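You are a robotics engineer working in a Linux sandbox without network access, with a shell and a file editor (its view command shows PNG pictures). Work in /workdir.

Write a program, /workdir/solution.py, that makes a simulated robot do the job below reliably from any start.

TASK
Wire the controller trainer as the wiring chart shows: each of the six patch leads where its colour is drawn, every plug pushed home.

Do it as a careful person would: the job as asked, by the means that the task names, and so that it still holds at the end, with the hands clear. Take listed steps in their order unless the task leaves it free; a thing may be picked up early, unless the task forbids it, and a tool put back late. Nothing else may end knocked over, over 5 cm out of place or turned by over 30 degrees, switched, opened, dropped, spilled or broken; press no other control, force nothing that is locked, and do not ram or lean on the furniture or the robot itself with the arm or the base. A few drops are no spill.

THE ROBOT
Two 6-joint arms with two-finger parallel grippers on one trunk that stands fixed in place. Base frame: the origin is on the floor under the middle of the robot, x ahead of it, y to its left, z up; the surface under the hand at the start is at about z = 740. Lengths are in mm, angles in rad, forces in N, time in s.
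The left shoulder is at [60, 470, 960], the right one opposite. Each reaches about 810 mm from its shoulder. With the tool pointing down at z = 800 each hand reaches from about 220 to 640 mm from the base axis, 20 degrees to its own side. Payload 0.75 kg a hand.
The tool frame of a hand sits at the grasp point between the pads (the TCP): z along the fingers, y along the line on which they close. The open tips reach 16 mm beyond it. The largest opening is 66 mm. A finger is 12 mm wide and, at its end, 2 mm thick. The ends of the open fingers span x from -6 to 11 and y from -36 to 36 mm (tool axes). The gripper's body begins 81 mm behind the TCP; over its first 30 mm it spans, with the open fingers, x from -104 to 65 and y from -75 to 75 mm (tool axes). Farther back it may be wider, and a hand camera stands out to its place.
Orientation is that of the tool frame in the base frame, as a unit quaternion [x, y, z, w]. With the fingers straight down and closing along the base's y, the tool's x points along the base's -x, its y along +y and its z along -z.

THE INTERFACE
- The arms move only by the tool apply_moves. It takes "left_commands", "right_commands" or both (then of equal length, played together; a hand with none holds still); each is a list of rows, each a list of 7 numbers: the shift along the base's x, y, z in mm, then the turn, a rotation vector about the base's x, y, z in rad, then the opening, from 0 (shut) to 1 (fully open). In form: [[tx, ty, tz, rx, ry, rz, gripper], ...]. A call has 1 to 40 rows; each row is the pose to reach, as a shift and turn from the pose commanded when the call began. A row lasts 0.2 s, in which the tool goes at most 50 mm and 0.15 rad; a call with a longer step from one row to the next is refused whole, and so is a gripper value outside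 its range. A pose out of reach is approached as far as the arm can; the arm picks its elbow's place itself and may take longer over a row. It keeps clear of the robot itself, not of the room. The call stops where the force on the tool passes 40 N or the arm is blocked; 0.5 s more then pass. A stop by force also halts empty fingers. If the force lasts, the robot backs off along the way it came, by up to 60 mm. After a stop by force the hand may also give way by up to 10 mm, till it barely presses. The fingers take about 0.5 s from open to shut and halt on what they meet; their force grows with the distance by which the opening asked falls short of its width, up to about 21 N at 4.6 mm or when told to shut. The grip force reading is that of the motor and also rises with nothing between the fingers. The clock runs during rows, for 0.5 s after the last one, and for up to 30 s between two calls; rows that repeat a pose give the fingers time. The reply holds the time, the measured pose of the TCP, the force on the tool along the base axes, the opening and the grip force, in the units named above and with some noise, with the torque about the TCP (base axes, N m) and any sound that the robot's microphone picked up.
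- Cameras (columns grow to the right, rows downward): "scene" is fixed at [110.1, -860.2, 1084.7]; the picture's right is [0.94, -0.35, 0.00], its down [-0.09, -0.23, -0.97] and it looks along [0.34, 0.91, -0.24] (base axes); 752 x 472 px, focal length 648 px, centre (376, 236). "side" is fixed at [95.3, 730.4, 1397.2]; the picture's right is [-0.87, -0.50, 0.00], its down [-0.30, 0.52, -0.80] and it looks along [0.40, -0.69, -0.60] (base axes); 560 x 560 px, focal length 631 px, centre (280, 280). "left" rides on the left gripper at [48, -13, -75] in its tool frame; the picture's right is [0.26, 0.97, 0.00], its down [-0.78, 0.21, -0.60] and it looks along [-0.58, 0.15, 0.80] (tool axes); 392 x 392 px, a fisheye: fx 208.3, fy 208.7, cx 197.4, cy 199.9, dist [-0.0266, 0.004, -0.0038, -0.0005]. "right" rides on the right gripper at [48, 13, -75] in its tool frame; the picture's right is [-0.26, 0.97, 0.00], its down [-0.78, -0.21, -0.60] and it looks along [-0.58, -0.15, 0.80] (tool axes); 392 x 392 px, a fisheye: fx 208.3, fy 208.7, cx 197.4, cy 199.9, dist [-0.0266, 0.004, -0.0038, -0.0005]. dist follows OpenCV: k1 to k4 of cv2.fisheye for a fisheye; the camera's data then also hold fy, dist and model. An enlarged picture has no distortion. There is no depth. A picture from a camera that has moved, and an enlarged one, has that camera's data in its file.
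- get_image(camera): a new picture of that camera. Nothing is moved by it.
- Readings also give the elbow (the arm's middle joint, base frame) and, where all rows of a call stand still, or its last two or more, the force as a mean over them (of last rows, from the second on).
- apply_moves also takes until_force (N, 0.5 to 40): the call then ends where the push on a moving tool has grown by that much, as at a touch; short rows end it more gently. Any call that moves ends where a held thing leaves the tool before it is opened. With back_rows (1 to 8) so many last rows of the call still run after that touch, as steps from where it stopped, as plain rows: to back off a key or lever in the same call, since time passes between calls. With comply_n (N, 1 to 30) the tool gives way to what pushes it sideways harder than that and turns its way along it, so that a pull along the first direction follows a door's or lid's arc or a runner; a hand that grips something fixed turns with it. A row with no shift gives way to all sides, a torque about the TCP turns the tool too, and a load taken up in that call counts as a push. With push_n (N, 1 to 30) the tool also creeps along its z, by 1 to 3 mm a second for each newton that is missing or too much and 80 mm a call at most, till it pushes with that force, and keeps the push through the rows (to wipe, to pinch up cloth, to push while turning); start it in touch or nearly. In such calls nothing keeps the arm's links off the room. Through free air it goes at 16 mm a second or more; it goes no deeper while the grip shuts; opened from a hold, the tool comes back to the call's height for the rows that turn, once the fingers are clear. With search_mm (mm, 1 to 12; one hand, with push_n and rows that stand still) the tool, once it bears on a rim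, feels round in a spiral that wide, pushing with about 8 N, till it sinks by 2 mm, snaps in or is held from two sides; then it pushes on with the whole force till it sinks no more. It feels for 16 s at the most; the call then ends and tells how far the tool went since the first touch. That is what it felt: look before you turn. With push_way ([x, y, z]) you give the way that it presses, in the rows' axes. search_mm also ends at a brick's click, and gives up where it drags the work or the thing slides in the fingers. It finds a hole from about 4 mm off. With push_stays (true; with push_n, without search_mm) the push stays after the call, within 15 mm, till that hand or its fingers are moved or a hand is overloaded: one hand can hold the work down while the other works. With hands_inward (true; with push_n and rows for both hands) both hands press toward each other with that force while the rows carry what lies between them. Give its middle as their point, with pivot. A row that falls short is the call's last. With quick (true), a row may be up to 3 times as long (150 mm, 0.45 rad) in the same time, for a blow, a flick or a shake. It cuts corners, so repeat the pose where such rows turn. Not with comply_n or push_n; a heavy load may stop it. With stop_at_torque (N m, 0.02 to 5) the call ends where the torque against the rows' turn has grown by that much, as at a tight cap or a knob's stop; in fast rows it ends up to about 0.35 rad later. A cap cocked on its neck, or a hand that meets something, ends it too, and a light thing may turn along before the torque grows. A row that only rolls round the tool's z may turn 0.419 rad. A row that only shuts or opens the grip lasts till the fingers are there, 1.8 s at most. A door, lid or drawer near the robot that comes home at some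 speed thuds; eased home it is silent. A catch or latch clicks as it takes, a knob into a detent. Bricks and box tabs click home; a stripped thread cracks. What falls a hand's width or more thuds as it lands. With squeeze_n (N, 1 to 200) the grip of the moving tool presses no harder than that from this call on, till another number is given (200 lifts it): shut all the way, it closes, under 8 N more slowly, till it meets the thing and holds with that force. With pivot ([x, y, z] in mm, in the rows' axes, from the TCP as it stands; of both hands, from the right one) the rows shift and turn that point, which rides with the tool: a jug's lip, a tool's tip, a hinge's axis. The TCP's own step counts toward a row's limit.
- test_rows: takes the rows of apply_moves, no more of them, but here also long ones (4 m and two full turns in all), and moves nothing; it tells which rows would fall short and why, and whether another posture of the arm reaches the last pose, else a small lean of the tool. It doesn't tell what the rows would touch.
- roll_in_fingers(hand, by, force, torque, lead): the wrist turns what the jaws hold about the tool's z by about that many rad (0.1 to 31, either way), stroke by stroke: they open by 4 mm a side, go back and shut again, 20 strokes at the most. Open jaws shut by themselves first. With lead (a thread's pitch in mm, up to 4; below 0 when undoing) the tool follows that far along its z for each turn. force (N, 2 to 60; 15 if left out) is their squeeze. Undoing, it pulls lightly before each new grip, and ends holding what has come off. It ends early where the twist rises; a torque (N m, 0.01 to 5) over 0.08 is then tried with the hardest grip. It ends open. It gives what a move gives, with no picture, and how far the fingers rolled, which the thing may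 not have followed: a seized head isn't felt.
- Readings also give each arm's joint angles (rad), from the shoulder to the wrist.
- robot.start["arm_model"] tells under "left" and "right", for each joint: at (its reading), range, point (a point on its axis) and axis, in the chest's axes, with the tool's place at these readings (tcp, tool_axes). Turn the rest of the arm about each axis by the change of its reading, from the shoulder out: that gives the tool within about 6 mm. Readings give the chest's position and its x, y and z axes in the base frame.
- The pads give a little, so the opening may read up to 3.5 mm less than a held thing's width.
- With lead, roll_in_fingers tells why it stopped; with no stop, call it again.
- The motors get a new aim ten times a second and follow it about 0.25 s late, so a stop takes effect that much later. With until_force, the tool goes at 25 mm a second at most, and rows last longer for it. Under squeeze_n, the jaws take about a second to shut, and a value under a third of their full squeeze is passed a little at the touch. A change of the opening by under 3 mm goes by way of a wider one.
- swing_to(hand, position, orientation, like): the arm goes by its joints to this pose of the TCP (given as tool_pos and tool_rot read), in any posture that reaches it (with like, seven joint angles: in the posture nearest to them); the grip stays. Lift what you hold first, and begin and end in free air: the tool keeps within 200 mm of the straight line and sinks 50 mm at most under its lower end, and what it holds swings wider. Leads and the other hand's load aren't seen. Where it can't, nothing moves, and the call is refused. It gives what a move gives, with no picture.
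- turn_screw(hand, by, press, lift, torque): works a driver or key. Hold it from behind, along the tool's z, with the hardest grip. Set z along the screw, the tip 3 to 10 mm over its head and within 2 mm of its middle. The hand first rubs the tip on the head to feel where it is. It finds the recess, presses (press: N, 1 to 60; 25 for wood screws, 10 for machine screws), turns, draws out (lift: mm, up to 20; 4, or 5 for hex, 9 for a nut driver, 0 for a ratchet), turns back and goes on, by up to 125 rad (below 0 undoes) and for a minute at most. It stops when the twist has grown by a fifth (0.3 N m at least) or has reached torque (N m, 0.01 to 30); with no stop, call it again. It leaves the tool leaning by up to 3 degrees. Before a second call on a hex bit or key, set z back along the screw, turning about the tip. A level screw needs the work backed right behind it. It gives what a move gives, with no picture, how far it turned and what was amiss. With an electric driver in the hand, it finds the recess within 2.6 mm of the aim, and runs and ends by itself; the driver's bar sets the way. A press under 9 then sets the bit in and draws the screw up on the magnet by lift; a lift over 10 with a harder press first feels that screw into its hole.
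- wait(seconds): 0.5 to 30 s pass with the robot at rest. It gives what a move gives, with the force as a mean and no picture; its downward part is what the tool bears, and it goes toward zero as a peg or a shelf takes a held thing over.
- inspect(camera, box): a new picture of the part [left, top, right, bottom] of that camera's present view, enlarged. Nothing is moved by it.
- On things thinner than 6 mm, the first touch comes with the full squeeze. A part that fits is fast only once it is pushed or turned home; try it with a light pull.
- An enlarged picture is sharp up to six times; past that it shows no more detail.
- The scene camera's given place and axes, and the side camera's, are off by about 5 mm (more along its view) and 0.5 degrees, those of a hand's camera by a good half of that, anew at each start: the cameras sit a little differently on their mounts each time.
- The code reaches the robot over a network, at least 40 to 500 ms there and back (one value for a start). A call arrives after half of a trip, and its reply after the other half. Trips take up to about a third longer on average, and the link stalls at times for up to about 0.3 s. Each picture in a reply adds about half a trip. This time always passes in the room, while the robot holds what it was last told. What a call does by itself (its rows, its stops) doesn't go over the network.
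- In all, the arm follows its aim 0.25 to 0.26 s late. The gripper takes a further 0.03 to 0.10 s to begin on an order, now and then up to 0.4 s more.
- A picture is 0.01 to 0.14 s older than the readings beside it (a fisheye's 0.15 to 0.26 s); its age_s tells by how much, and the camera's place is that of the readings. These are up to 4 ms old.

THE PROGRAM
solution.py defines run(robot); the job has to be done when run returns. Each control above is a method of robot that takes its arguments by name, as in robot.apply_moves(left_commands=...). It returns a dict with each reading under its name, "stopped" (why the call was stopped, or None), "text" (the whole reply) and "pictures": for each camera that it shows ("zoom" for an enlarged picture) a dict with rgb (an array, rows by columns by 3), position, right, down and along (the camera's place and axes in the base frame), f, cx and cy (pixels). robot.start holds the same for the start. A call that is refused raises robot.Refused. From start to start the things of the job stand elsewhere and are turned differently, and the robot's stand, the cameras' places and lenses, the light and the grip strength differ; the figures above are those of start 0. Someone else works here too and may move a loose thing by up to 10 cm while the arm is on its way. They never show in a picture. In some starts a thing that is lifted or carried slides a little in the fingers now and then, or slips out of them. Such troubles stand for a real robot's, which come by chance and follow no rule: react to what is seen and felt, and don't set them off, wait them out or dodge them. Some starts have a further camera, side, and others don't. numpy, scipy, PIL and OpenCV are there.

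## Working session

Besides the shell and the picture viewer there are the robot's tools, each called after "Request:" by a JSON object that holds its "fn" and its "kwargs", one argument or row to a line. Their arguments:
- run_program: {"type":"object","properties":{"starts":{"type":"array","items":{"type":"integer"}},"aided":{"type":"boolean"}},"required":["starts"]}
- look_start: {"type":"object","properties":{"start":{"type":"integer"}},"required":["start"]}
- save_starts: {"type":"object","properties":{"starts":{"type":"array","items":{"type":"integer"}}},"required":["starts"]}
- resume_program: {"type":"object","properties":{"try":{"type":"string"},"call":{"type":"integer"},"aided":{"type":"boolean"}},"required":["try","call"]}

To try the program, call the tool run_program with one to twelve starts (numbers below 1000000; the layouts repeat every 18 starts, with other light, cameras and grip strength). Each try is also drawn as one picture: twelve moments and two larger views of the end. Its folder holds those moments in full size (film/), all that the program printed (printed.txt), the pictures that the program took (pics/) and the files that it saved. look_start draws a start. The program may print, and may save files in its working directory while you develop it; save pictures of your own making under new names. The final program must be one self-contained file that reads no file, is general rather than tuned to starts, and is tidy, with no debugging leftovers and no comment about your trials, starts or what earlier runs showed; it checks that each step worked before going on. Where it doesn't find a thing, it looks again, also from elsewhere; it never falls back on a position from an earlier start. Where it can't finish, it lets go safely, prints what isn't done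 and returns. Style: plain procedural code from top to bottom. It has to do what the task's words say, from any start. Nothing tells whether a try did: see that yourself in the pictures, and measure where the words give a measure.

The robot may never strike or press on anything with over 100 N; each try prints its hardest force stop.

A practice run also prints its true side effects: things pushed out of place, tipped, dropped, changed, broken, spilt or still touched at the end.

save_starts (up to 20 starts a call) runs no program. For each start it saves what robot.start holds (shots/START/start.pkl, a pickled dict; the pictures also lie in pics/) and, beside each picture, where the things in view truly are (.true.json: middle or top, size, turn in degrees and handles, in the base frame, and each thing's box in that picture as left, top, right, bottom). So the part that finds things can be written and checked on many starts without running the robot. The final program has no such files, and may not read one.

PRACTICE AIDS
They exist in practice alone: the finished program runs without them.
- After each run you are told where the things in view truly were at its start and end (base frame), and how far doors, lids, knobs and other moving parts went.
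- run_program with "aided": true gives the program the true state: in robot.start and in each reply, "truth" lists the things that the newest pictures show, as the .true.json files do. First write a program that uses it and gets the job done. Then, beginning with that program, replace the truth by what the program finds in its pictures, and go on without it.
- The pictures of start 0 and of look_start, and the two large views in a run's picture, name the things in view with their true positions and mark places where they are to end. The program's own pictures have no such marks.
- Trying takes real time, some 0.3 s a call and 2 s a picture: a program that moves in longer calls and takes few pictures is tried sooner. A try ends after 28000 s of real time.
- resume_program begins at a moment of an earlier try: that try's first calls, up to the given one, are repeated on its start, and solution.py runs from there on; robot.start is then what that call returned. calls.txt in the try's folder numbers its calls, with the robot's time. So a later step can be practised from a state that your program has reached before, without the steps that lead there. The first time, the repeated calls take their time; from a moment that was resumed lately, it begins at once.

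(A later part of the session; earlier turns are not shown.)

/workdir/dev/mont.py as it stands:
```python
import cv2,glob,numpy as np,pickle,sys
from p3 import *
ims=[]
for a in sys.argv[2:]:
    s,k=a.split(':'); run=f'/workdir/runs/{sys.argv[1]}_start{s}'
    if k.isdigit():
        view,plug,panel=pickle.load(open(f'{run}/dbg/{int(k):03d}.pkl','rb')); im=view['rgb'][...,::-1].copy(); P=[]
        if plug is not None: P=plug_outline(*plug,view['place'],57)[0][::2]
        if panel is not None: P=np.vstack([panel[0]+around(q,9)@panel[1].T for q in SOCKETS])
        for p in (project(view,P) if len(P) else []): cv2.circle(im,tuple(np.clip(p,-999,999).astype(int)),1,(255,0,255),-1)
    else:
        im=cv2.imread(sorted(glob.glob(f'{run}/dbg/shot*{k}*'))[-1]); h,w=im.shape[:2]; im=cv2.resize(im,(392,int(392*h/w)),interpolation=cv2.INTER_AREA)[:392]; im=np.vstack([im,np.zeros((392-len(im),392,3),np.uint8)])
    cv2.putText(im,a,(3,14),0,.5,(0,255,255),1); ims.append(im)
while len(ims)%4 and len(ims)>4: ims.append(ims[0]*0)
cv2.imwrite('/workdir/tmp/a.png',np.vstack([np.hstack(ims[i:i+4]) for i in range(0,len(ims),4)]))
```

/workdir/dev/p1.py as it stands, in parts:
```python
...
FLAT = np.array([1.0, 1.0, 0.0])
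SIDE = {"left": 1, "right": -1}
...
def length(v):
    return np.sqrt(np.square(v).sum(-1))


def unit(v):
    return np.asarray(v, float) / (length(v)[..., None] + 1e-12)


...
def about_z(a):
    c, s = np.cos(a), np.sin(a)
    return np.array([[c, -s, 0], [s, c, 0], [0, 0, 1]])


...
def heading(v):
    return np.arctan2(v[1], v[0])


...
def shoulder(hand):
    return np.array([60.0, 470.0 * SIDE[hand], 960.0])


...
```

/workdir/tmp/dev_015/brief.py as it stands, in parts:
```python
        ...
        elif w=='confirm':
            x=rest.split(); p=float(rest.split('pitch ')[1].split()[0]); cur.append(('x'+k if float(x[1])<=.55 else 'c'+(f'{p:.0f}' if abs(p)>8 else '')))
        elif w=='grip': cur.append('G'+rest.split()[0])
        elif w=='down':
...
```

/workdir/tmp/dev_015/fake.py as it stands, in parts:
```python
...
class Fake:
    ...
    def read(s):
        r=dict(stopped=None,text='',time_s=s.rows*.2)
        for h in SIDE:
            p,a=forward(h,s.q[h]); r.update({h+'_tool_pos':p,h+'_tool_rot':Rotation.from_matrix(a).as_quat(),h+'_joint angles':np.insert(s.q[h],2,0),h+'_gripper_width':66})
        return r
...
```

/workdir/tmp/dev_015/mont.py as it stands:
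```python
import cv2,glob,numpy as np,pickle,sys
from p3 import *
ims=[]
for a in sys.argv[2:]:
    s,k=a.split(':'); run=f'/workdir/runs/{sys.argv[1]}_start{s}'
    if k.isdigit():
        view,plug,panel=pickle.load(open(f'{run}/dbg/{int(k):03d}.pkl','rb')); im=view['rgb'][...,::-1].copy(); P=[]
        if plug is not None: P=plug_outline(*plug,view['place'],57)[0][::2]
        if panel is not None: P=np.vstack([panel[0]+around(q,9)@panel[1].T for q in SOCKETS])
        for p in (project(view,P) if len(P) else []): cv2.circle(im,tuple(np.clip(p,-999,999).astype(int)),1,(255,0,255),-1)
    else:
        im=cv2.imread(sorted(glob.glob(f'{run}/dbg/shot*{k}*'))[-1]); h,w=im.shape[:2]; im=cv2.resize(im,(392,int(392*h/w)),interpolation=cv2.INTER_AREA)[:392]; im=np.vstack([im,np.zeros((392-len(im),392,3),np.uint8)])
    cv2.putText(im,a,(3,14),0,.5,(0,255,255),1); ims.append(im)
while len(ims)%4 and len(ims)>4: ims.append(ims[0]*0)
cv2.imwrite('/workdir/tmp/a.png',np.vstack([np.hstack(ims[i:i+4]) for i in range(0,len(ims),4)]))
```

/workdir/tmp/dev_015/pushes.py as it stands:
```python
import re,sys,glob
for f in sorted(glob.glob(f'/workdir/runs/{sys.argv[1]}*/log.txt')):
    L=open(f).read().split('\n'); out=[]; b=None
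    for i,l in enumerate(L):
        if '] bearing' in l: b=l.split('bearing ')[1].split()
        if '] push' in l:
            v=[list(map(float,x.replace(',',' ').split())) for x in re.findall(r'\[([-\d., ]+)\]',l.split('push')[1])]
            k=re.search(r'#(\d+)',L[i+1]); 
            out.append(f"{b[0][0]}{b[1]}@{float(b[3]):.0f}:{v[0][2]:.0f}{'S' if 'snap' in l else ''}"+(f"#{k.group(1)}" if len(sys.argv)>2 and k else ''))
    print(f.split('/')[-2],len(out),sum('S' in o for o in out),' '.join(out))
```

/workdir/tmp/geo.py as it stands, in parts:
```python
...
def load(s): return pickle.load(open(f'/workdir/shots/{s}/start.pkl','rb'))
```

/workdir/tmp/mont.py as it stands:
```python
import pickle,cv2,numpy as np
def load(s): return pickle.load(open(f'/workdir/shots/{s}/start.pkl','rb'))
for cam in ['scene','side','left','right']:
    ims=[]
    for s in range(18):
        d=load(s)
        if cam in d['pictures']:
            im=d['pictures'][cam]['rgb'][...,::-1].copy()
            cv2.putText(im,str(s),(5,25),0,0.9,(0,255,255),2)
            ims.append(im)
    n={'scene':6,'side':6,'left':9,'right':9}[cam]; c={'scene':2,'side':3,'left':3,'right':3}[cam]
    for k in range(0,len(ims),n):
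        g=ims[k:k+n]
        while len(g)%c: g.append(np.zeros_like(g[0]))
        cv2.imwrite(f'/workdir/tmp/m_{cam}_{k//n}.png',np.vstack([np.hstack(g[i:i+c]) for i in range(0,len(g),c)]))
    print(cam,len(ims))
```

```bash
cd /workdir/dev; cat > seg.py <<'E'
import sys,re
for a in sys.argv[2:]:
    st,n,*back=a.split(':'); L=open(f'/workdir/runs/{sys.argv[1]}_start{st}/log.txt').read().split('\n'); i=max(k for k,l in enumerate(L) if l.startswith(f'[{n} '))
    j=max(k for k in range(i+1) if ' plan ' in L[k]) if not back else i-int(back[0])
    print('==',a)
    for l in L[j:i+1]:
        l=re.sub(r'\s+',' ',l).replace('[ ','[').replace('; the commanded pose is now the measured one','').replace(' tool went since the first touch','')
        if 'it sank' not in l: print(l[:150])
E
python seg.py 016 12:110 8:90 5:202
```

```text
== 12:110
[67 226s] plan yellow 2 {'left': inf, 'right': 0.2} 3.0 -55 right [51. 180. -17. 0.]
[73 249s #3] confirm yellow 0.98 [408.1 61.2 747.2] 30.0 pitch 0.0 slid 0.5
[75 252s #4] confirm yellow 0.99 [408.1 61.2 747.3] 30.0 pitch -0.0 slid 0.8
[78 259s] down [-0.7 0. -1.1] [-0. -0.3 0. ] [-2.0, -4.4, 1.1] grasp [51. 180. -17. 0.] 0 pinch 0
[79 261s] grip 11.3 [26.9 -0. 35.1] 51.0
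[81 263s #5] held 0.85 0.98 [26.7 -1. 35.9] 51.5 -0.9
[81 263s] bearing right 2 0.2 87.0
[85 277s #6] socket 1.0 3.4 [0.9 -1.1 0.2] [-0.1 -0.3 -0. ]
[86 277s #7] held 0.9 0.95 [26.7 -1. 35.9] 51.5 -0.9
[86 277s] aim 45 [1.9 1.4 43. ] [-0.2 0.1]
[88 280s #8] socket 1.0 2.8 [0.9 -1. -0.1] [-0.2 -0.3 0. ]
[89 280s #9] held 0.88 0.84 [26.7 -1. 35.9] 51.5 -0.9
[89 280s] aim 22 [-1.7 1.6 21.4] [-0.3 -0.3]
[91 284s #10] socket 1.0 2.7 [0.7 -1.5 0.1] [-0.3 -0.5 -0.1]
[91 284s] aim 8 [-0.5 0.1 6.3] [-0. -0.1]
[92 299s] push 18 [4.8 -6.2 -4.7] 10.7 [-2.5, -0.4, 11.4] ['the right: [0.1, -9.4, -4.0]']
[95 299s #11] held 0.56 0.83 [23.5 0.8 33.8] 50.8 3.0
[97 303s #12] held 0.27 0.69 [22.6 0. 33.4] 51.0 -0.2
[97 303s] bearing right 2 0.2 -14.0
[100 312s #13] socket 1.0 4.3 [-0.7 -0.9 -0.6] [-0.5 -0.9 -0.1]
[101 312s #14] held 0.63 0.74 [22.6 0. 33.4] 51.0 -0.2
[101 312s] aim 45 [0.3 3.3 47.3] [0.2 0.3]
[103 315s #15] socket 1.0 3.3 [-0.7 -1. -0.5] [-0.3 -0.7 -0.1]
[104 315s #16] held 0.68 0.7 [22.6 0. 33.4] 51.0 -0.2
[104 315s] aim 22 [-0.4 -0.5 22.9] [0. 0.]
[106 318s #17] socket 1.0 3.3 [-1.3 -1.1 -1.2] [-0.4 -0.4 0.1]
[106 318s] aim 8 [0.4 0.6 9.1] [-0.2 0.2]
[107 321s] aim 5 [0.3 -1.5 3.9] [0.1 -0.3]
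[108 322s] aim 4 [0.6 0.9 4.5] [0.2 0.2]
[109 324s] aim 4 [-0.3 0.5 3.1] [-0.1 -0.1]
[110 334s] push 18 [-1.6 6.9 -20.9] 10.7 [-2.4, -1.2, 4.0] ['the right: [-7.0, 5.0, -21.9]']
== 8:90
[63 189s] plan yellow 2 {'left': 0.6, 'right': 0.3} 0.7 -76 left [51. 180. 0. 0.]
[68 203s #3] confirm yellow 0.99 [439.8 151.2 746.9] 2.0 pitch -1.0 slid 0.8
[70 205s #4] confirm yellow 0.99 [439.6 151.2 746.9] 2.0 pitch -1.0 slid 0.3
[73 211s] down [-1.2 -0.1 0.5] [0. -0.2 0.3] [-1.0, 1.4, 0.1] grasp [51. 180. 0. 0.] 0 pinch 0
[74 212s] grip 10.8 [28.3 -0. 33.4] 51.0
[76 215s #5] held 1.0 1.0 [28.7 -0.5 33.6] 50.6 -0.8
[76 215s] bearing left 2 0.6 -23.0
[80 228s #6] socket 0.59 2.8 [0.4 -0.7 -0.1] [-0.2 -0.4 -0. ]
[81 228s #7] held 0.85 0.85 [28.7 -0.5 33.6] 50.6 -0.8
[81 228s] aim 45 [-0.4 1.4 42.5] [0.1 0.1]
[83 230s #8] socket 0.22 1.9 [0.2 -0.4 -0.3] [0.1 -0.6 0.4]
[84 230s #9] held 0.85 0.88 [28.7 -0.5 33.6] 50.6 -0.8
[84 230s] aim 22 [0.1 -0.1 21.3] [-0. 0.]
[86 232s #10] socket 0.62 2.3 [-0.1 -0.3 -0.7] [-0.2 -0.2 0.2]
[86 232s] aim 8 [-1.1 0.4 10.2] [-0.2 -0.2]
[87 234s] aim 5 [1. 0.9 2.6] [0.1 0.4]
[88 235s] aim 4 [-1.1 0.8 -0.9] [-0.2 0.2]
[89 237s] aim 4 [-0.1 1.3 1.8] [-0.1 0.3]
[90 254s] push 18 [0.3 -11.9 -25.7] 11.1 [-2.0, 2.2, 5.4] ['the left: [-8.6, -6.6, -26.4]']
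== 5:202
[160 384s] plan black 3 {'left': inf, 'right': 0.2} 2.2 -70 right [46. 180. 0. 0.]
[165 404s #30] confirm black 0.98 [574. -366.8 747.2] 5.0 pitch -0.0 slid -0.7 NOTE joint path
[167 406s #31] confirm black 0.98 [573.9 -366.6 747.2] 5.0 pitch 0.0 slid -0.5
[171 415s] down [-0.9 -0.3 -0.6] [0. -0.1 0.1] [-0.4, 0.3, 0.7] grasp [46. 180. 0. 0.] 0 pinch 0
[172 417s] grip 11.1 [25.9 -0. 35.7] 46.0
[174 419s #32] held 0.53 1.0 [26.8 -1.6 35. ] 46.8 -0.0
[174 419s] bearing right 3 0.2 101.0
[178 432s #33] socket 1.0 6.2 [2. -0.9 -1.4] [0.3 0.3 0.4] NOTE joint path
[179 432s #34] held 0.94 0.94 [26.8 -1.6 35. ] 46.8 -0.0
[179 432s] aim 45 [2.1 1.7 48. ] [0.2 -0. ]
[181 435s #35] socket 1.0 4.9 [2.4 -0.9 -1.1] [0.3 0.1 0.4]
[182 435s #36] held 0.89 0.89 [26.8 -1.6 35. ] 46.8 -0.0
[182 435s] aim 22 [0.6 0. 20.6] [-0. -0.]
[184 438s #37] socket 1.0 4.5 [2.4 -0.8 -1.3] [0.5 0.1 0.4]
[184 438s] aim 8 [0.7 0. 9.9] [0.1 0.4]
[185 440s] aim 5 [-1. 1.9 3.9] [-0.4 -0.4]
[186 442s] aim 4 [0.1 -0.8 2.6] [0.4 0.1]
[187 460s] push 18 [5.5 -1.7 -3.4] 11.1 [0.8, 0.6, 9.4] ['the right: [-1.6, -3.9, -1.6]']
[190 460s #38] held 0.67 0.9 [26.8 -1.6 35. ] 46.8 -0.0
[192 465s #39] held 0.59 0.89 [25.6 -1.3 33.7] 45.4 0.4
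[192 465s] bearing right 3 0.2 78.0
[195 470s #40] socket 1.0 4.0 [1.6 -1.2 -1. ] [0.4 0.1 0.4]
[196 470s #41] held 0.88 0.8 [25.6 -1.3 33.7] 45.4 0.4
[196 470s] aim 45 [2.3 1.9 58.7] [1.2 0.5]
[198 474s #42] socket 1.0 2.6 [1.9 -1.6 -0.9] [0.2 -0.1 0.3]
[199 474s #43] held 0.92 0.94 [25.6 -1.3 33.7] 45.4 0.4
[199 474s] aim 22 [-0.3 -0.3 21.6] [0.2 -0. ]
[201 476s #44] socket 1.0 2.5 [1.7 -1.9 -0.9] [0.1 -0.1 0.3]
[201 476s] aim 8 [0.5 0.5 8.3] [0.1 -0. ]
[202 490s] push 18 [-0.5 11. -3.3] 11.0 [-5.9, -5.1, 8.6] ['the right: [-5.1, 10.1, -2.2]']
```

```bash
cd /workdir/dev; python mont.py 016 12:9 12:10 12:11 12:17 8:9 8:10 8:11 8:scene_miss2 5:36 5:37 5:38 5:44
```

```text
(no output)
```

View /workdir/tmp/a.png

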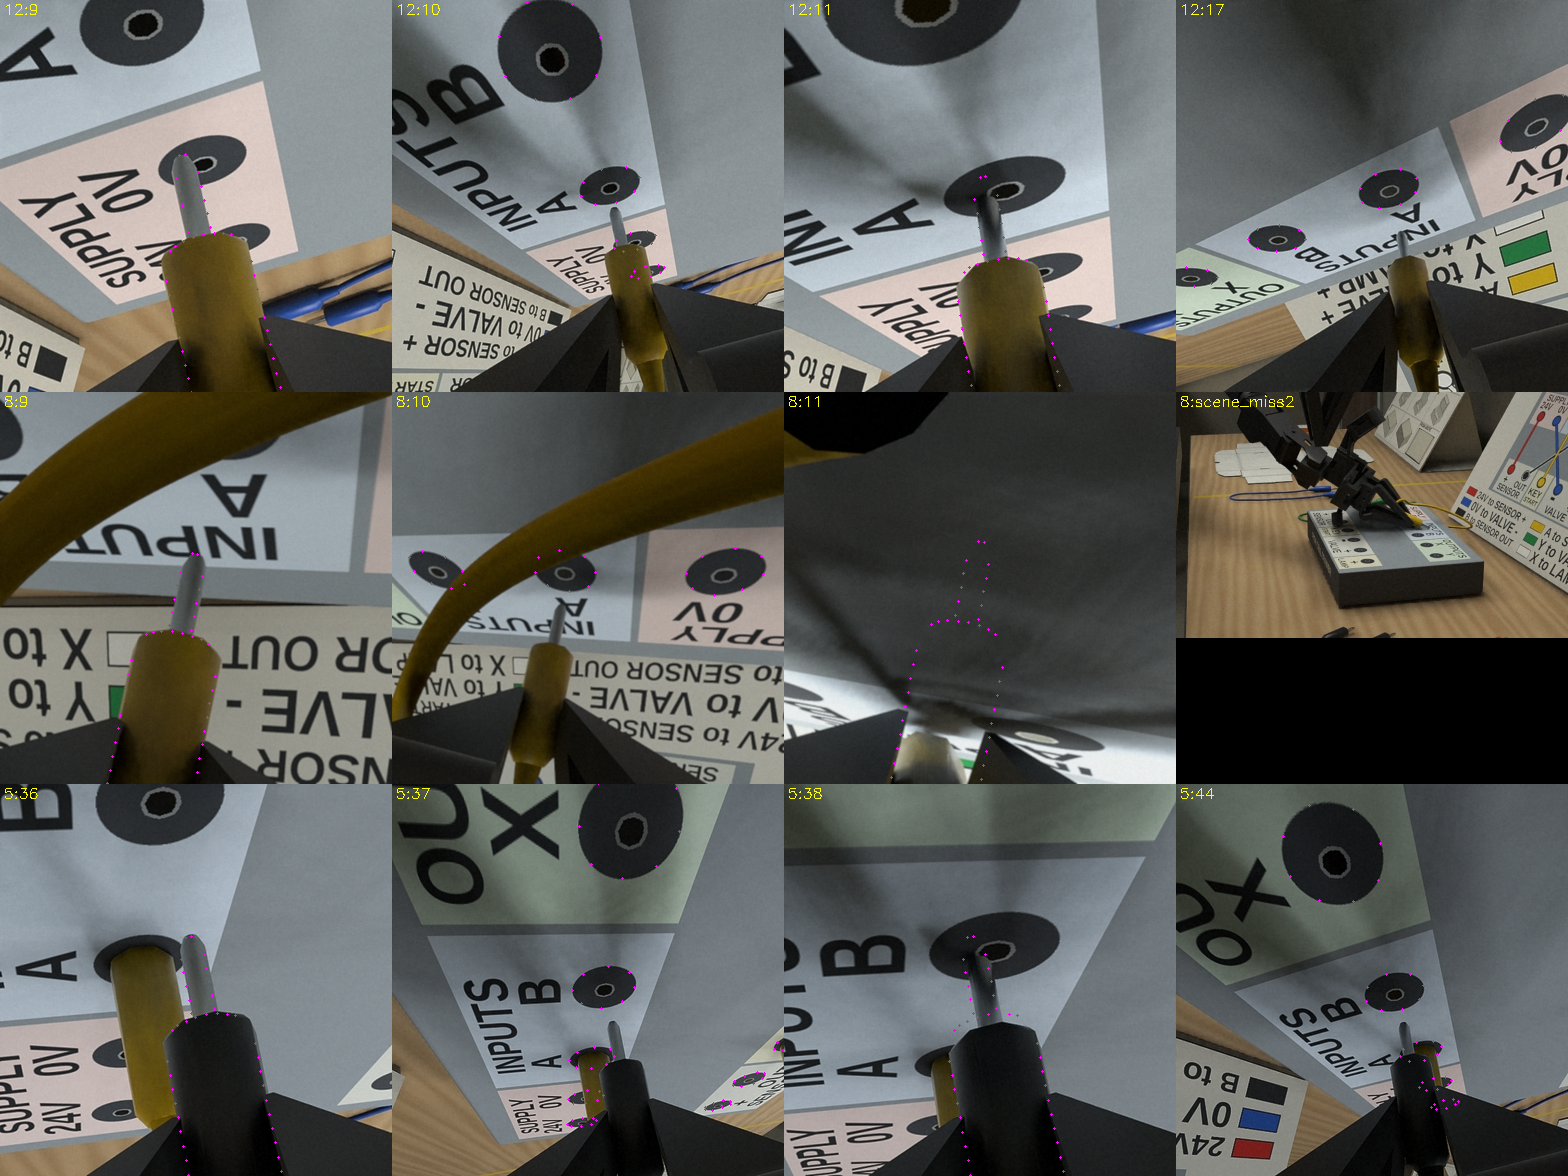

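```bash
cd /workdir/dev; cat > t3.py <<'E'
import sys; sys.argv=['x','016*']
from pushes import *
from p1 import *
np.set_printoptions(precision=1,suppress=True,linewidth=200)
A=[];logs={}
for r in rows:
    if not r['p'][0][1]: continue
    log=logs.setdefault(r['st'],None) or pickle.load(open(f"/workdir/runs/016_start{r['st']}/calls.pkl",'rb'))[1]; logs[r['st']]=log
    h=r['hand']; n=r['n']-1
    def plug(k):
        p=np.array(log[n][2][h+'_tool_pos']); c=[t for t in log[k][2].get('truth',[]) if 'plug' in t['name'] and length((np.array(t['centre'])-p)*FLAT)<22 and t['centre'][2]>800]
        return c[0] if len(c)==1 else None
    a,s,b=plug(n-1),plug(n),plug(n+1)
    if not(a and b and s): continue
    R=about_z(np.radians(r['bear'])); e=(np.array(a['centre'])-b['centre'])@R-[0,0,14]
    out=unit((np.array(a['centre'])-shoulder(h))*FLAT); v=r['p'][0][0]
    touch=np.array(log[n][2][h+'_tool_pos'])-v[8:11]-log[n-1][2][h+'_tool_pos']
    A.append(np.r_[e-r['aim'][1:4],a.get('tilt',0),s.get('tilt',0),touch@about_z(heading(out)),r['st'],SIDE[h]])
A=np.array(A); print(len(A),'perception error (along,across,z), tilt before, after, drift to first touch (radial,tangent,z)'); print(A.mean(0),A.std(0))
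for st in np.unique(A[:,-2]):
    for s in(1,-1):
        a=A[(A[:,-2]==st)&(A[:,-1]==s)]
        if len(a)>2: print(st,s,len(a),a.mean(0)[:8],a.std(0)[:8])
E
python t3.py
```

```text
Traceback (most recent call last):
  File "/workdir/dev/t3.py", line 17, in <module>
    touch=np.array(log[n][2][h+'_tool_pos'])-v[8:11]-log[n-1][2][h+'_tool_pos']
                                                     ~~~~~~~~~~~^^^^^^^^^^^^^^^
KeyError: 'right_tool_pos'
```

```bash
cd /workdir/dev; sed -i "s/log\[n-1\]\[2\]\[h+'_tool_pos'\]/[x[2] for x in log[:n] if x[0]=='apply_moves'][-1][h+'_tool_pos']/" t3.py; python t3.py
```

```text
84 perception error (along,across,z), tilt before, after, drift to first touch (radial,tangent,z)
[-0.4  0.2 -0.3  1.2  1.5  1.4 -0.1 -8.8  6.5  0. ] [1.3 0.6 0.7 0.9 1.1 1.  0.8 4.3 4.4 1. ]
0.0 1 6 [-0.9  0.  -0.3  1.2  1.8  1.2 -0.3 -8.6] [1.1 0.6 0.7 0.9 0.9 0.7 0.7 4.3]
1.0 1 3 [-0.8  0.3  0.   1.3  2.   1.3 -1.3 -7.7] [0.5 0.4 0.1 0.5 0.8 1.  0.5 3.4]
1.0 -1 3 [ -3.1   0.7   0.2   1.    1.7   1.5   0.1 -13.6] [1.2 0.3 0.3 0.  0.9 0.8 1.1 3.7]
2.0 1 3 [-0.6 -0.3  0.2  1.3  0.7  1.6 -0.4 -8.7] [1.3 0.6 1.1 0.5 0.9 1.  0.1 4.3]
2.0 -1 3 [ 1.  -0.4 -0.5  1.3  1.   1.8 -0.4 -5. ] [0.7 0.4 0.5 0.5 0.  0.8 0.1 1.4]
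3.0 1 7 [ 0.3  0.2 -0.7  1.1  1.4  1.3 -0.  -7.5] [1.1 0.5 0.4 0.8 0.7 1.  0.4 4.4]
4.0 1 5 [ 0.4  0.1 -0.9  1.   1.2  1.1  0.2 -6.9] [0.8 0.4 0.7 0.6 1.  0.7 0.5 3.9]
5.0 1 3 [-1.1  0.3 -0.2  1.   1.7  2.5 -0.1 -7.2] [0.6 0.3 0.7 0.8 0.5 1.5 0.3 4.4]
5.0 -1 4 [ 0.8  0.7 -0.5  2.   1.2  1.4  0.7 -8.3] [0.2 0.4 0.2 1.7 1.1 1.1 0.3 2.9]
7.0 1 5 [ -0.9   0.    0.3   1.    1.6   1.   -0.1 -11.4] [1.1 0.3 0.5 0.9 1.4 0.7 0.5 3.6]
7.0 -1 3 [-0.3  0.2 -0.1  0.3  1.   3.2 -0.1 -5.8] [0.7 0.3 0.2 0.5 0.  1.1 0.3 1. ]
8.0 1 3 [-0.7 -0.5 -0.7  0.7  3.3  0.9  1.  -8. ] [0.2 0.4 0.4 0.5 0.9 0.9 0.2 2.4]
8.0 -1 3 [ -0.5   0.3  -0.4   1.7   2.    0.7   0.3 -11.8] [0.8 0.2 0.4 0.5 0.8 0.6 0.6 2.3]
9.0 -1 3 [ -1.5   0.3   0.1   0.7   0.3   1.1   0.1 -12.7] [0.7 0.4 0.3 0.5 0.5 0.7 0.6 2.9]
11.0 1 3 [-0.7  0.4 -0.3  1.3  3.   2.4 -0.7 -8.8] [1.3 0.5 0.5 0.5 0.8 1.  0.4 5. ]
11.0 -1 4 [ 1.5  0.4 -0.6  1.8  1.2  1.2  1.  -9.1] [0.7 0.3 0.1 0.8 0.4 1.2 0.4 5. ]
12.0 -1 8 [-0.2 -0.2 -0.6  1.4  1.4  1.  -0.3 -8.1] [0.5 0.6 0.5 1.2 0.9 0.5 0.6 2.6]
14.0 1 3 [ -2.1  -0.2   0.4   0.7   1.7   1.1  -0.6 -11. ] [1.5 0.5 0.5 0.5 0.9 0.5 0.5 4.3]
14.0 -1 5 [ -0.    0.8  -0.6   1.2   0.8   0.7  -0.3 -11.2] [0.7 0.5 0.4 0.4 0.7 0.5 0.5 5.3]
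```

```bash
cd /workdir/dev; python - <<'E'
s=open('brief.py').read()
s=s.replace("float(x[1])<=.55","float(x[1])<=.65").replace("'miss'+re.findall(r'-?\\d+\\.?\\d*',rest)[2]","'z'+re.findall(r'-?\\d+\\.?\\d*',rest)[3].split('.')[0]")
s=s.replace("        elif w=='grip'","        elif w=='tracked':\n            v=list(map(float,re.findall(r'-?\\d+\\.?\\d*',rest)))\n            if abs(v[0])+abs(v[1])>4 or v[-1]<.39 or v[-2]<3: cur.append(f'T({v[0]:.0f},{v[1]:.0f},{v[5]:.0f}deg,{v[-2]},{v[-1]})')\n        elif w=='peck': cur.append('k'+rest.split()[0])\n        elif w=='grip'")
open('brief.py','w').write(s)
E
python brief.py 016_start14; python brief.py 016_start0;  python brief.py 016_start9
```

```text
== 016_start14
 57 +169s surveyed: 
 96 +63s yellow 0 1: c c P2(c1.5 s-83 l) c c G11.0 z-13 z-13 z-13
 120 +48s yellow 1 1: c16 P8(c3.4 s0 l) Ml50>384,93@0 c19 c20 G11.2
 138 +24s yellow 2 1: c P8(c2.4 s0 l) c c !130the_force_on_the_tool_ !131the_force_on_the_tool_ !132the_force_on_the_tool_ !133the_force_on_the_tool_ DOWN[-19.0,5.5,25.2] lost22.5
 161 +53s yellow 3 1: c P8(c3.0 s0 r) c c DOWN[1.3,9.3,8.7] lost23.0
 184 +43s yellow 4 1: T(2,-15,4deg,7.1,0.96) c P8(c4.9 s0 r) Ml115>284,-37@80 c c G11.2
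 216 +55s yellow 5 2: c P8(c1.2 s0 r) c c G11.0 SNAP
 249 +61s black 0 3: c c P3(c1.3 s-5 r) c JP c G11.0 SNAP
 279 +51s black 1 4: c11 P7(c1.1 s0 r) c12 c12 G11.0 SNAP
 303 +47s blue 0 4: c c P1(c0.9 s128 l) Ml90>330,147@60 c c G11.0
 326 +36s blue 1 4: c c P1(c0.5 s15 l) Ml90>375,75@0 c c G11.5
 358 +51s blue 2 5: c c P1(c0.5 s-61 l) c c G11.0 SNAP
 379 +42s blue 3 5: c P9(c6.3 s0 r) Ml115>371,125@20 c c G11.0
 411 +57s blue 4 6: c P9(c2.1 s0 r) c c G11.0 SNAP
 434 +42s white 0 6: c c P4(c0.4 s87 r) Mr115>321,-274@-40 c c G11.0
 472 +62s white 1 7: c x93 x94 c P4(c0.2 s-21 r) c JP c G11.0 JP SNAP
 496 +44s white 2 7: x104 c P11(cinf s0 N) Mr130>408,-368@-40 x106 JP c !485the_force_on_the_tool_ G11.0
 527 +53s white 3 8: c P11(c1.3 s0 r) c c G11.0 SNAP
 583 +113s red 0 8: x119 c14 x121 P6(c4.5 s0 r) JP Mr90>281,2@-80 c15 c15 G11.0 !578the_arm_was_blocked;_t
 664 +149s red 1 9: T(-3,2,0deg,5.0,0.64) c42 x126 x127 c42 x129 x130 P6(c2.7 s0 l) c41 c40 G11.0 z-3 SNAP
 700 +75s red 2 9: x147 c P0(c10.6 s0 r) Mr115>287,125@-100 c c11 G11.0
 728 +39s red 3 9: x151..x155 c P0(c6.2 s0 l) Ml65>491,88@-100 x157 !718the_force_on_the_tool_ x158 !720the_force_on_the_tool_ !721the_force_on_the_tool_ !722the_force_on_the_tool_ !723the_force_on_the_tool_ DOWN[-10.9,20.2,48.0] 
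 757 +51s red 4 9: T(16,86,-1deg,1.0,0.17) T(-107,190,12deg,3.9,0.86) x161 c P0(c5.7 s0 l) Ml65>335,308@-100 c c DOWN[1.1,6.8,8.3] lost23.5
 781 +41s red 5 9: c P0(c6.2 s0 l) Ml90>331,308@-100 c c G12.2
 811 +48s red 6 10: c P0(c2.0 s0 l) c c G11.5 SNAP
 834 +48s green 0 10: c c P10(c3.5 s53 l) Ml90>257,286@100 c c G11.0
 859 +56s green 1 10: c JP c P10(c4.1 s21 l) Ml90>296,298@80 c JP c G11.0 JP
 884 +51s green 2 10: c c P10(c7.8 s35 l) Ml130>341,286@40 c JP c G11.0 JP
 909 +41s green 3 10: c10 c P10(c6.1 s49 l) Ml115>265,262@60 c c G11.0
 920 +17s green 4 10: c19 c15 P10(c5.8 s-9 l) c regraspNone
 940 +26s green 5 10: c c P10(c6.4 s38 l) c c G5.5 lost5.5
 965 +49s green 6 10: c c P10(cinf s36 N) Ml115>341,286@60 c c G11.2
 991 +42s green 7 10: c x208 x209 c P10(cinf s16 N) Ml130>265,262@60 c c G11.0 JP
 1015 +37s green 8 10: c12 x214 c P10(c10.5 s3 l) Ml115>296,-115@80 c12 c12 G11.2
 1078 +140s green 9 11: c18 x219 JP P10(c3.8 s0 r) c20 JP c20 G11.0 SNAP
   !1079the_arm_was_blocked;_t !1080the_arm_was_blocked;_t JP !1081the_arm_was_blocked;_t T(-28,-12,-3deg,1.1,0.16) T(39,-93,20deg,5.9,0.74)
== 016_start0
 62 +196s surveyed: 
 95 +58s yellow 0 1: c c P2(c1.7 s-14 l) c c G11.0 SNAP
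 127 +56s yellow 1 2: c P8(c1.0 s0 l) c c G11.0 SNAP
 162 +76s black 0 3: c c P3(c1.5 s-75 r) c c G11.0 SNAP
 182 +38s black 1 3: c20 P7(c3.9 s0 r) Mr65>341,-119@-80 c21 c21 G11.7
 215 +61s black 2 4: c P7(c4.1 s0 l) c c G11.2 SNAP
 241 +54s blue 0 4: c c P1(c1.1 s17 l) Ml65>334,162@-100 c c G11.0
 275 +61s blue 1 5: c c P1(c0.2 s-23 l) c c G11.0 SNAP
 292 +31s blue 2 5: c16 P9(c5.3 s0 l) Ml115>369,216@-100 x59 x60 !286the_force_on_the_tool_ !287the_force_on_the_tool_ DOWN[-0.5,-0.1,36.6] lost22.4
 315 +45s blue 3 5: c17 P9(c5.4 s0 l) Ml90>368,216@-100 c22 c20 G11.0
 344 +47s blue 4 6: c P9(c1.7 s0 l) c c G11.7 SNAP
 371 +52s white 0 6: c x76 c P4(c0.8 s80 r) Mr90>406,-178@0 c c G11.0
 407 +73s white 1 7: c x81..x83 c P4(c0.3 s-26 r) c c G11.2 SNAP
 438 +58s white 2 7: x93 x94 c P11(c6.3 s0 r) Mr130>364,-157@-40 c c G11.0
 456 +32s white 3 7: c13 P11(c0.8 s0 r) x99 x100 G0.0 lost0.0
 488 +54s white 4 8: T(4,1,2deg,6.1,0.7) c13 P11(c1.1 s0 r) c c G11.4 SNAP
 514 +50s red 0 8: x112 c c P6(c3.5 s144 r) Mr90>325,-86@-80 c c G11.0
 556 +73s red 1 9: c c P6(c2.5 s-15 r) c c G11.0 z-11 z-11 z-13
 587 +63s red 2 9: c P0(c9.9 s0 l) Ml50>328,196@-60 c JP c G12.5 !582the_held_thing_left_th lost0.0
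 601 +22s red 3 9: c P0(c6.2 s0 l) Ml50>328,196@-60 c regraspNone
 621 +35s red 4 9: c P0(c8.6 s0 l) Ml65>314,154@-100 x136 x137 DOWN[3.1,-4.3,2.7] G12.8 lost12.8
 644 +47s red 5 9: c P0(c6.7 s0 l) Ml90>308,194@-80 c-11 c-11 G11.7
 675 +52s red 6 10: c P0(c0.6 s0 l) c-10 c-11 G11.0 SNAP
 698 +46s green 0 10: c c P10(c2.5 s61 l) Ml90>319,114@40 c c G11.4
 739 +71s green 1 11: c c P10(c2.2 s-10 l) c c G11.0 z-12 z-12 z-18
 773 +71s green 2 11: x168 x169 nonefound
 802 +56s green 3 11: x171 c48 P5(cinf s0 N) Ml65>340,-43@-40 c52 c52 DOWN[0.7,0.7,7.1] lost27.8
 837 +62s green 4 11: x176..x179 nonefound
 886 +105s green 5 11: x181 x182 c49 P5(cinf s0 N) Ml90>309,34@80 x184 x185 DOWN[3.3,2.6,1.0] G11.0
 925 +78s green 6 11: c P5(c2.1 s0 r) c c G11.2 z-8 z-8
 959 +79s green 7 11: nonefound
 992 +74s green 8 11: nonefound
 1025 +73s green 9 11: nonefound
== 016_start9
 55 +167s surveyed: 
 90 +69s yellow 0 1: c c P2(c0.7 s-71 l) c c G10.8 SNAP
 111 +40s yellow 1 1: c P8(c4.0 s0 l) Ml90>441,221@0 c c G11.1
 143 +52s yellow 2 2: c P8(c1.4 s0 l) c c G11.1 SNAP
 177 +68s black 0 3: c c P3(c0.6 s-67 r) c c G11.1 SNAP
 198 +44s black 1 3: c17 P7(c6.2 s0 r) Mr115>454,-226@0 c17 c17 G11.1
 231 +58s black 2 4: c P7(c4.1 s0 r) c c G10.8 SNAP
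 256 +54s blue 0 4: c c P1(c0.2 s23 l) Ml90>483,243@0 c c G11.1
 290 +56s blue 1 5: c c P1(c0.2 s-68 l) c c G11.1 SNAP
 311 +43s blue 2 5: c P9(c4.6 s0 l) Ml90>402,224@0 c c G10.8
 341 +53s blue 3 6: c P9(c2.2 s0 l) c c G11.1 SNAP
 367 +53s white 0 6: c c P4(c0.9 s90 r) Mr90>336,-193@60 c c G10.8
 404 +59s white 1 7: c x79 x80 c P4(c0.5 s-35 r) c c G11.1 SNAP
 425 +38s white 2 7: x90 c P11(cinf s0 N) Mr90>454,-225@0 c x93 G11.1
 445 +31s white 3 7: c P11(c2.7 s0 r) c c G9.6 !440the_held_thing_left_th lost0.0
 478 +58s white 4 8: c P11(c2.7 s0 r) c c G10.8 SNAP
 502 +49s red 0 8: c c P6(c2.9 s135 r) Mr130>260,-98@-80 c c G10.8
 526 +40s red 1 8: c x113 c P6(c5.3 s-8 r) Mr115>253,103@-80 c c G11.1
 571 +77s red 2 9: c x118 c P6(c3.0 s-40 l) c c G11.1 z-15 z-15 z-28
 594 +54s red 3 9: c P0(cinf s0 N) Ml90>484,269@0 c JP c DOWN[1.9,-3.7,3.4] G0.0 lost0.0
 617 +32s red 4 9: c P0(c11.6 s0 l) Ml90>441,221@-100 c c DOWN[-7.5,-12.0,18.2] lost23.1
 639 +39s red 5 9: JP c P0(c11.9 s0 l) Ml90>484,268@0 c c DOWN[1.7,-3.5,6.9] lost21.6
 662 +36s red 6 9: c P0(c11.9 s0 l) Ml65>440,221@-100 c c DOWN[-7.2,-5.7,26.4] lost23.1
 683 +40s red 7 9: c P0(c12.0 s0 l) Ml90>484,269@0 c c DOWN[2.6,-4.2,5.1] lost21.3
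 707 +45s red 8 9: c P0(c11.9 s0 l) Ml65>441,221@-100 c c G10.2 !702the_held_thing_left_th lost0.0
 730 +35s red 9 9: c P0(c14.5 s0 l) Ml65>441,221@-100 c x156 DOWN[-10.2,-8.5,25.2] lost23.1
 753 +44s green 0 9: c c P10(c1.1 s81 l) Ml130>259,181@80 c c G10.8
 786 +62s green 1 10: c JP c P10(c3.6 s-2 l) c c G11.1 SNAP
 818 +60s green 2 10: x172..x174 nonefound
 835 +40s green 3 10: c P5(c6.4 s0 r) Mr65>457,-200@80 !827the_force_on_the_tool_ JP c c regraspNone
 861 +65s green 4 10: c P5(c6.4 s0 r) Mr65>457,-200@80 !844the_force_on_the_tool_ JP c c G10.8 !854the_held_thing_left_th LAID-EMPTY
 894 +71s green 5 10: x184 nonefound
 941 +89s green 6 11: x186 c20 P5(c4.9 s0 r) c20 c20 G10.8 SNAP
 979 +81s red 0 11: x198 x199 nonefound
 1015 +78s red 1 11: x201 x202 nonefound
 1050 +74s red 2 11: x204 x205 nonefound
```

```bash
cd /workdir/dev; for s in 1 2 3 4 5 7 8 11 12; do python brief.py 016_start$s | grep -v "^ [0-9]* +[0-9]*s [a-z]* [0-9] [0-9]*: \(c[0-9-]* \|x[0-9x.]* \)*P[0-9]*([^)]*) \(M[^ ]* \)\?\(c[0-9-]* \|JP \)*G1[01]\.[0-9]\( SNAP\| JP\)*$" | grep -v surveyed; done
```

```text
== 016_start1
 107 +38s yellow 1 1: c P8(c4.5 s0 l) Ml115>442,228@-20 c c !102the_force_on_the_tool_ DOWN[4.7,3.9,7.9] lost22.0
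 132 +45s yellow 2 1: c P8(c4.6 s0 l) Ml90>403,228@-20 c c DOWN[4.2,2.4,4.0] G11.0
 219 +46s black 1 3: c P7(c4.8 s0 r) Mr90>486,-216@0 x39 c G11.2
 343 +31s blue 3 5: c P9(c3.3 s0 l) c c12 G5.6 lost5.6
 587 +20s red 3 9: c P0(cinf s0 N) Ml90>282,218@-100 c15 regraspNone
 652 +92s red 5 10: c P0(c0.7 s0 l) c JP c G11.7 z-26 z-26 z-27
 717 +64s green 1 11: c c P10(c1.3 s-22 l) c c G11.2 z-11 z-12 z-16
== 016_start2
 100 +79s yellow 0 1: c c P2(c2.7 s-32 l) c c G11.4 z-13 z-13 z-24
 197 +77s black 0 3: c x27 x28 c P3(c0.3 s-64 r) c c G11.2 z-11 z-11 z-22
 242 +50s black 2 3: c P7(c4.7 s0 l) Mr90>329,-145@-80 x44 c G10.9
 278 +61s black 3 3: x46..x52 nonefound
 526 +35s white 2 7: x111 c P11(c3.4 s0 r) c c !521the_force_on_the_tool_ DOWN[-5.4,1.8,9.3] lost26.0
 660 +63s red 2 9: c c P6(c1.9 s-10 r) c !637the_arm_was_blocked_(h c G10.9 SNAP
 734 +92s red 4 9: c9 P0(c2.2 s0 l) c c9 G11.7 z-2 !720the_arm_was_blocked;_t Ml52>322,134@-100
 770 +65s red 5 10: T(-8,4,4deg,3.2,0.75) x167 c P0(c3.4 s0 l) c c-9 G10.9 SNAP
 834 +70s green 1 11: c c P10(c2.9 s-9 l) c c G10.9 z-10 z-10 z-10
 880 +97s green 2 12: c P5(c3.5 s0 r) c-9 c-10 G11.2 z-10 z-11 z-23
== 016_start3
 100 +74s yellow 0 1: c c P2(c1.9 s-7 l) c c G11.0 z-10 z-10 z-11
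 330 +42s blue 2 5: c P9(c8.1 s0 l) Ml130>422,291@40 x64 x65 !322the_force_on_the_tool_ !323the_force_on_the_tool_ !324the_force_on_the_tool_ !325the_force_on_the_tool_ DOWN[8.4,4.0,5.5] lost22.0
 350 +38s blue 3 5: c P9(c7.1 s0 l) Ml90>424,291@40 c c !344the_force_on_the_tool_ DOWN[-6.5,6.2,3.9] lost18.0
 371 +40s blue 4 5: c P9(c7.3 s0 l) Ml90>425,292@40 c c34 !366the_force_on_the_tool_ DOWN[-3.9,4.4,7.6] lost21.5
 464 +62s white 0 6: T(-0,-8,3deg,5.9,0.73) c x90..x92 c P4(c0.8 s64 r) Mr50>410,-214@0 c c G11.0
 580 +32s red 1 8: c c P6(c3.6 s-22 r) c x126 DOWN[8.9,-2.2,27.0] lost22.9
 607 +53s red 2 8: JP c x129 c P6(c8.0 s-23 r) Mr115>290,140@-100 c c G11.0
== 016_start4
 146 +60s yellow 2 2: c P8(c1.0 s0 l) c c G10.8 z-11 SNAP
 484 +36s red 1 8: c c P6(c4.9 s34 r) Ml65>254,188@-100 c JP c DOWN[3.5,8.3,33.3] lost27.3
 509 +49s red 2 8: !485the_arm_was_blocked;_t T(-4,-2,-2deg,5.3,0.77) c c P6(c5.4 s34 r) Mr130>262,-49@-80 c c G11.5
 553 +87s red 3 9: c c P6(c3.9 s-5 l) c JP c G10.8 z-8 z-8 SNAP
 666 +40s green 1 10: c JP c P10(c3.6 s-4 l) c c !661the_force_on_the_tool_ G15.8 lost15.8
 730 +65s green 3 11: c c P10(c2.9 s-88 r) c c G11.5 z-24 z-24 z-24
 755 +59s green 4 11: JP c P5(cinf s0 N) Mr90>305,-163@100 c c G10.8
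   T(1,-0,-0deg,2.9,0.63)
== 016_start5
 213 +147s black 0 2: c x26..x28 c P3(c2.2 s-70 r) c JP c G11.1 JP z-3 z-3 Mr45>387,-305@0
 272 +130s black 1 3: JP c c P3(c0.7 s-74 r) c JP c G11.0 JP z-4 z-23 z-23 z-23 !268the_force_on_the_tool_
 314 +76s black 2 4: c37 P7(c1.4 s0 r) c38 c39 G11.7 z-9 z-10 z-20
 709 +39s green 2 11: c P5(c8.3 s0 r) Ml130>330,17@80 x177 c !702the_force_on_the_tool_ !704the_force_on_the_tool_ DOWN[5.6,-2.6,9.8] lost21.0
 774 +75s green 4 12: c-9 P5(c1.0 s0 r) c c G11.0 z-14 z-14 z-25
   T(0,-0,-0deg,2.9,0.59)
== 016_start7
 147 +56s yellow 2 2: c P8(c2.4 s0 l) c c DOWN[0.2,2.2,-3.4] G11.6 SNAP
 226 +37s black 2 3: c P7(c2.9 s0 r) c c DOWN[31.7,12.5,34.6] lost23.2
 261 +75s black 3 4: JP c P7(c1.9 s0 l) c c G11.2 SNAP
 504 +70s red 1 9: c c P6(c3.8 s-18 r) c c G10.8 z-10 z-11 z-16
 533 +67s red 2 9: c P0(cinf s0 N) Ml115>292,288@-100 c c G0.0 lost0.0
 556 +43s red 3 9: c P0(cinf s0 N) Ml90>297,246@-100 c c DOWN[3.2,-2.4,1.9] G0.0 lost0.0
 578 +47s red 4 9: c P0(cinf s0 N) Ml115>292,285@-100 c c !573the_held_thing_left_th G0.0 lost0.0
 636 +74s red 6 9: c P0(c4.7 s0 l) c c G11.2 Ml62>291,284@80
 676 +67s red 7 10: c P0(c0.4 s0 l) c c G11.2 z-13 z-13 z-25
 745 +80s green 1 10: c x162 c P10(c3.5 s-35 l) c c G10.8 Ml64>348,-113@-40
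== 016_start8
 102 +82s yellow 0 0: c c P2(c0.7 s-76 l) c c G10.8 z-25 z-25
 147 +86s yellow 1 0: T(7,-7,-0deg,7.9,0.93) x13 c c18 P2(c0.8 s-67 r) c15 c14 G11.3 Mr51>344,97@40
 174 +51s yellow 2 0: T(-6,8,0deg,6.9,0.99) c c P2(c4.8 s11 l) Ml90>536,157@-20 c c G11.3
 218 +76s yellow 3 0: c x32 c P2(c1.6 s-76 l) c c G11.3 z-24 z-23
 277 +37s yellow 5 1: c P8(cinf s0 N) Ml90>318,24@-80 c c DOWN[-4.0,-2.6,7.5] lost20.0
 298 +36s yellow 6 1: c P8(c7.6 s0 l) Ml90>496,157@-100 c c DOWN[-2.4,-3.0,2.9] G0.0 lost0.0
 505 +59s blue 1 5: c c P1(c0.6 s-31 l) c c G11.1 z-11 z-11 z-20 !501the_force_on_the_tool_
 702 +61s white 4 8: c P11(c0.2 s0 r) c c G10.8 z-14 z-14 z-23
 804 +63s red 2 9: c32 c P6(c5.1 s-149 r) c25 c23 G11.3 !782the_arm_was_blocked;_t z-10 z-11 z-22
 874 +64s red 4 10: x190 c P0(c0.9 s0 l) c c G11.1 z-11 z-11 z-20
 906 +67s green 0 10: T(-1,1,-0deg,2.0,0.39) T(0,0,-0deg,2.4,0.4) T(-1,0,-0deg,2.1,0.39) c c P10(c3.2 s113 l) Ml65>298,65@80 c c G11.1
 985 +91s green 2 12: c P5(c1.5 s0 r) c c G11.1 z-18 z-19 z-23
== 016_start11
 186 +66s black 0 3: c c P3(c0.4 s-27 r) c c G10.8 z-10 z-10 z-10
 244 +58s black 2 4: c P7(c3.2 s0 r) c c G10.8 z-13 z-14 SNAP
 327 +45s blue 2 5: c21 P9(c6.0 s0 l) Ml90>414,94@20 c21 c20 G9.9
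 366 +68s blue 3 6: c P9(c1.8 s0 r) c c G10.8 z-10 z-13 z-23
== 016_start12
 122 +130s yellow 0 0: c c P2(c3.0 s-55 r) c c G11.3 z-4 z-20 z-20
 367 +77s blue 2 5: c c P1(c1.6 s-30 l) c c G10.7 z-12 z-12 z-22
 543 +88s white 2 7: x115..x137 nonefound
 727 +79s red 3 10: c P0(c3.4 s0 l) c c G11.6 z-9 z-9 z-16
 761 +80s green 0 10: T(0,-0,-0deg,2.9,0.56) c c P10(cinf s27 N) Ml65>362,-52@-40 c c G11.0
 842 +54s green 3 11: c33 P5(c7.8 s0 r) Mr90>327,-330@-60 c36 c34 DOWN[1.1,-0.0,-4.0] G9.6
   T(0,-0,-0deg,2.1,0.6)
```

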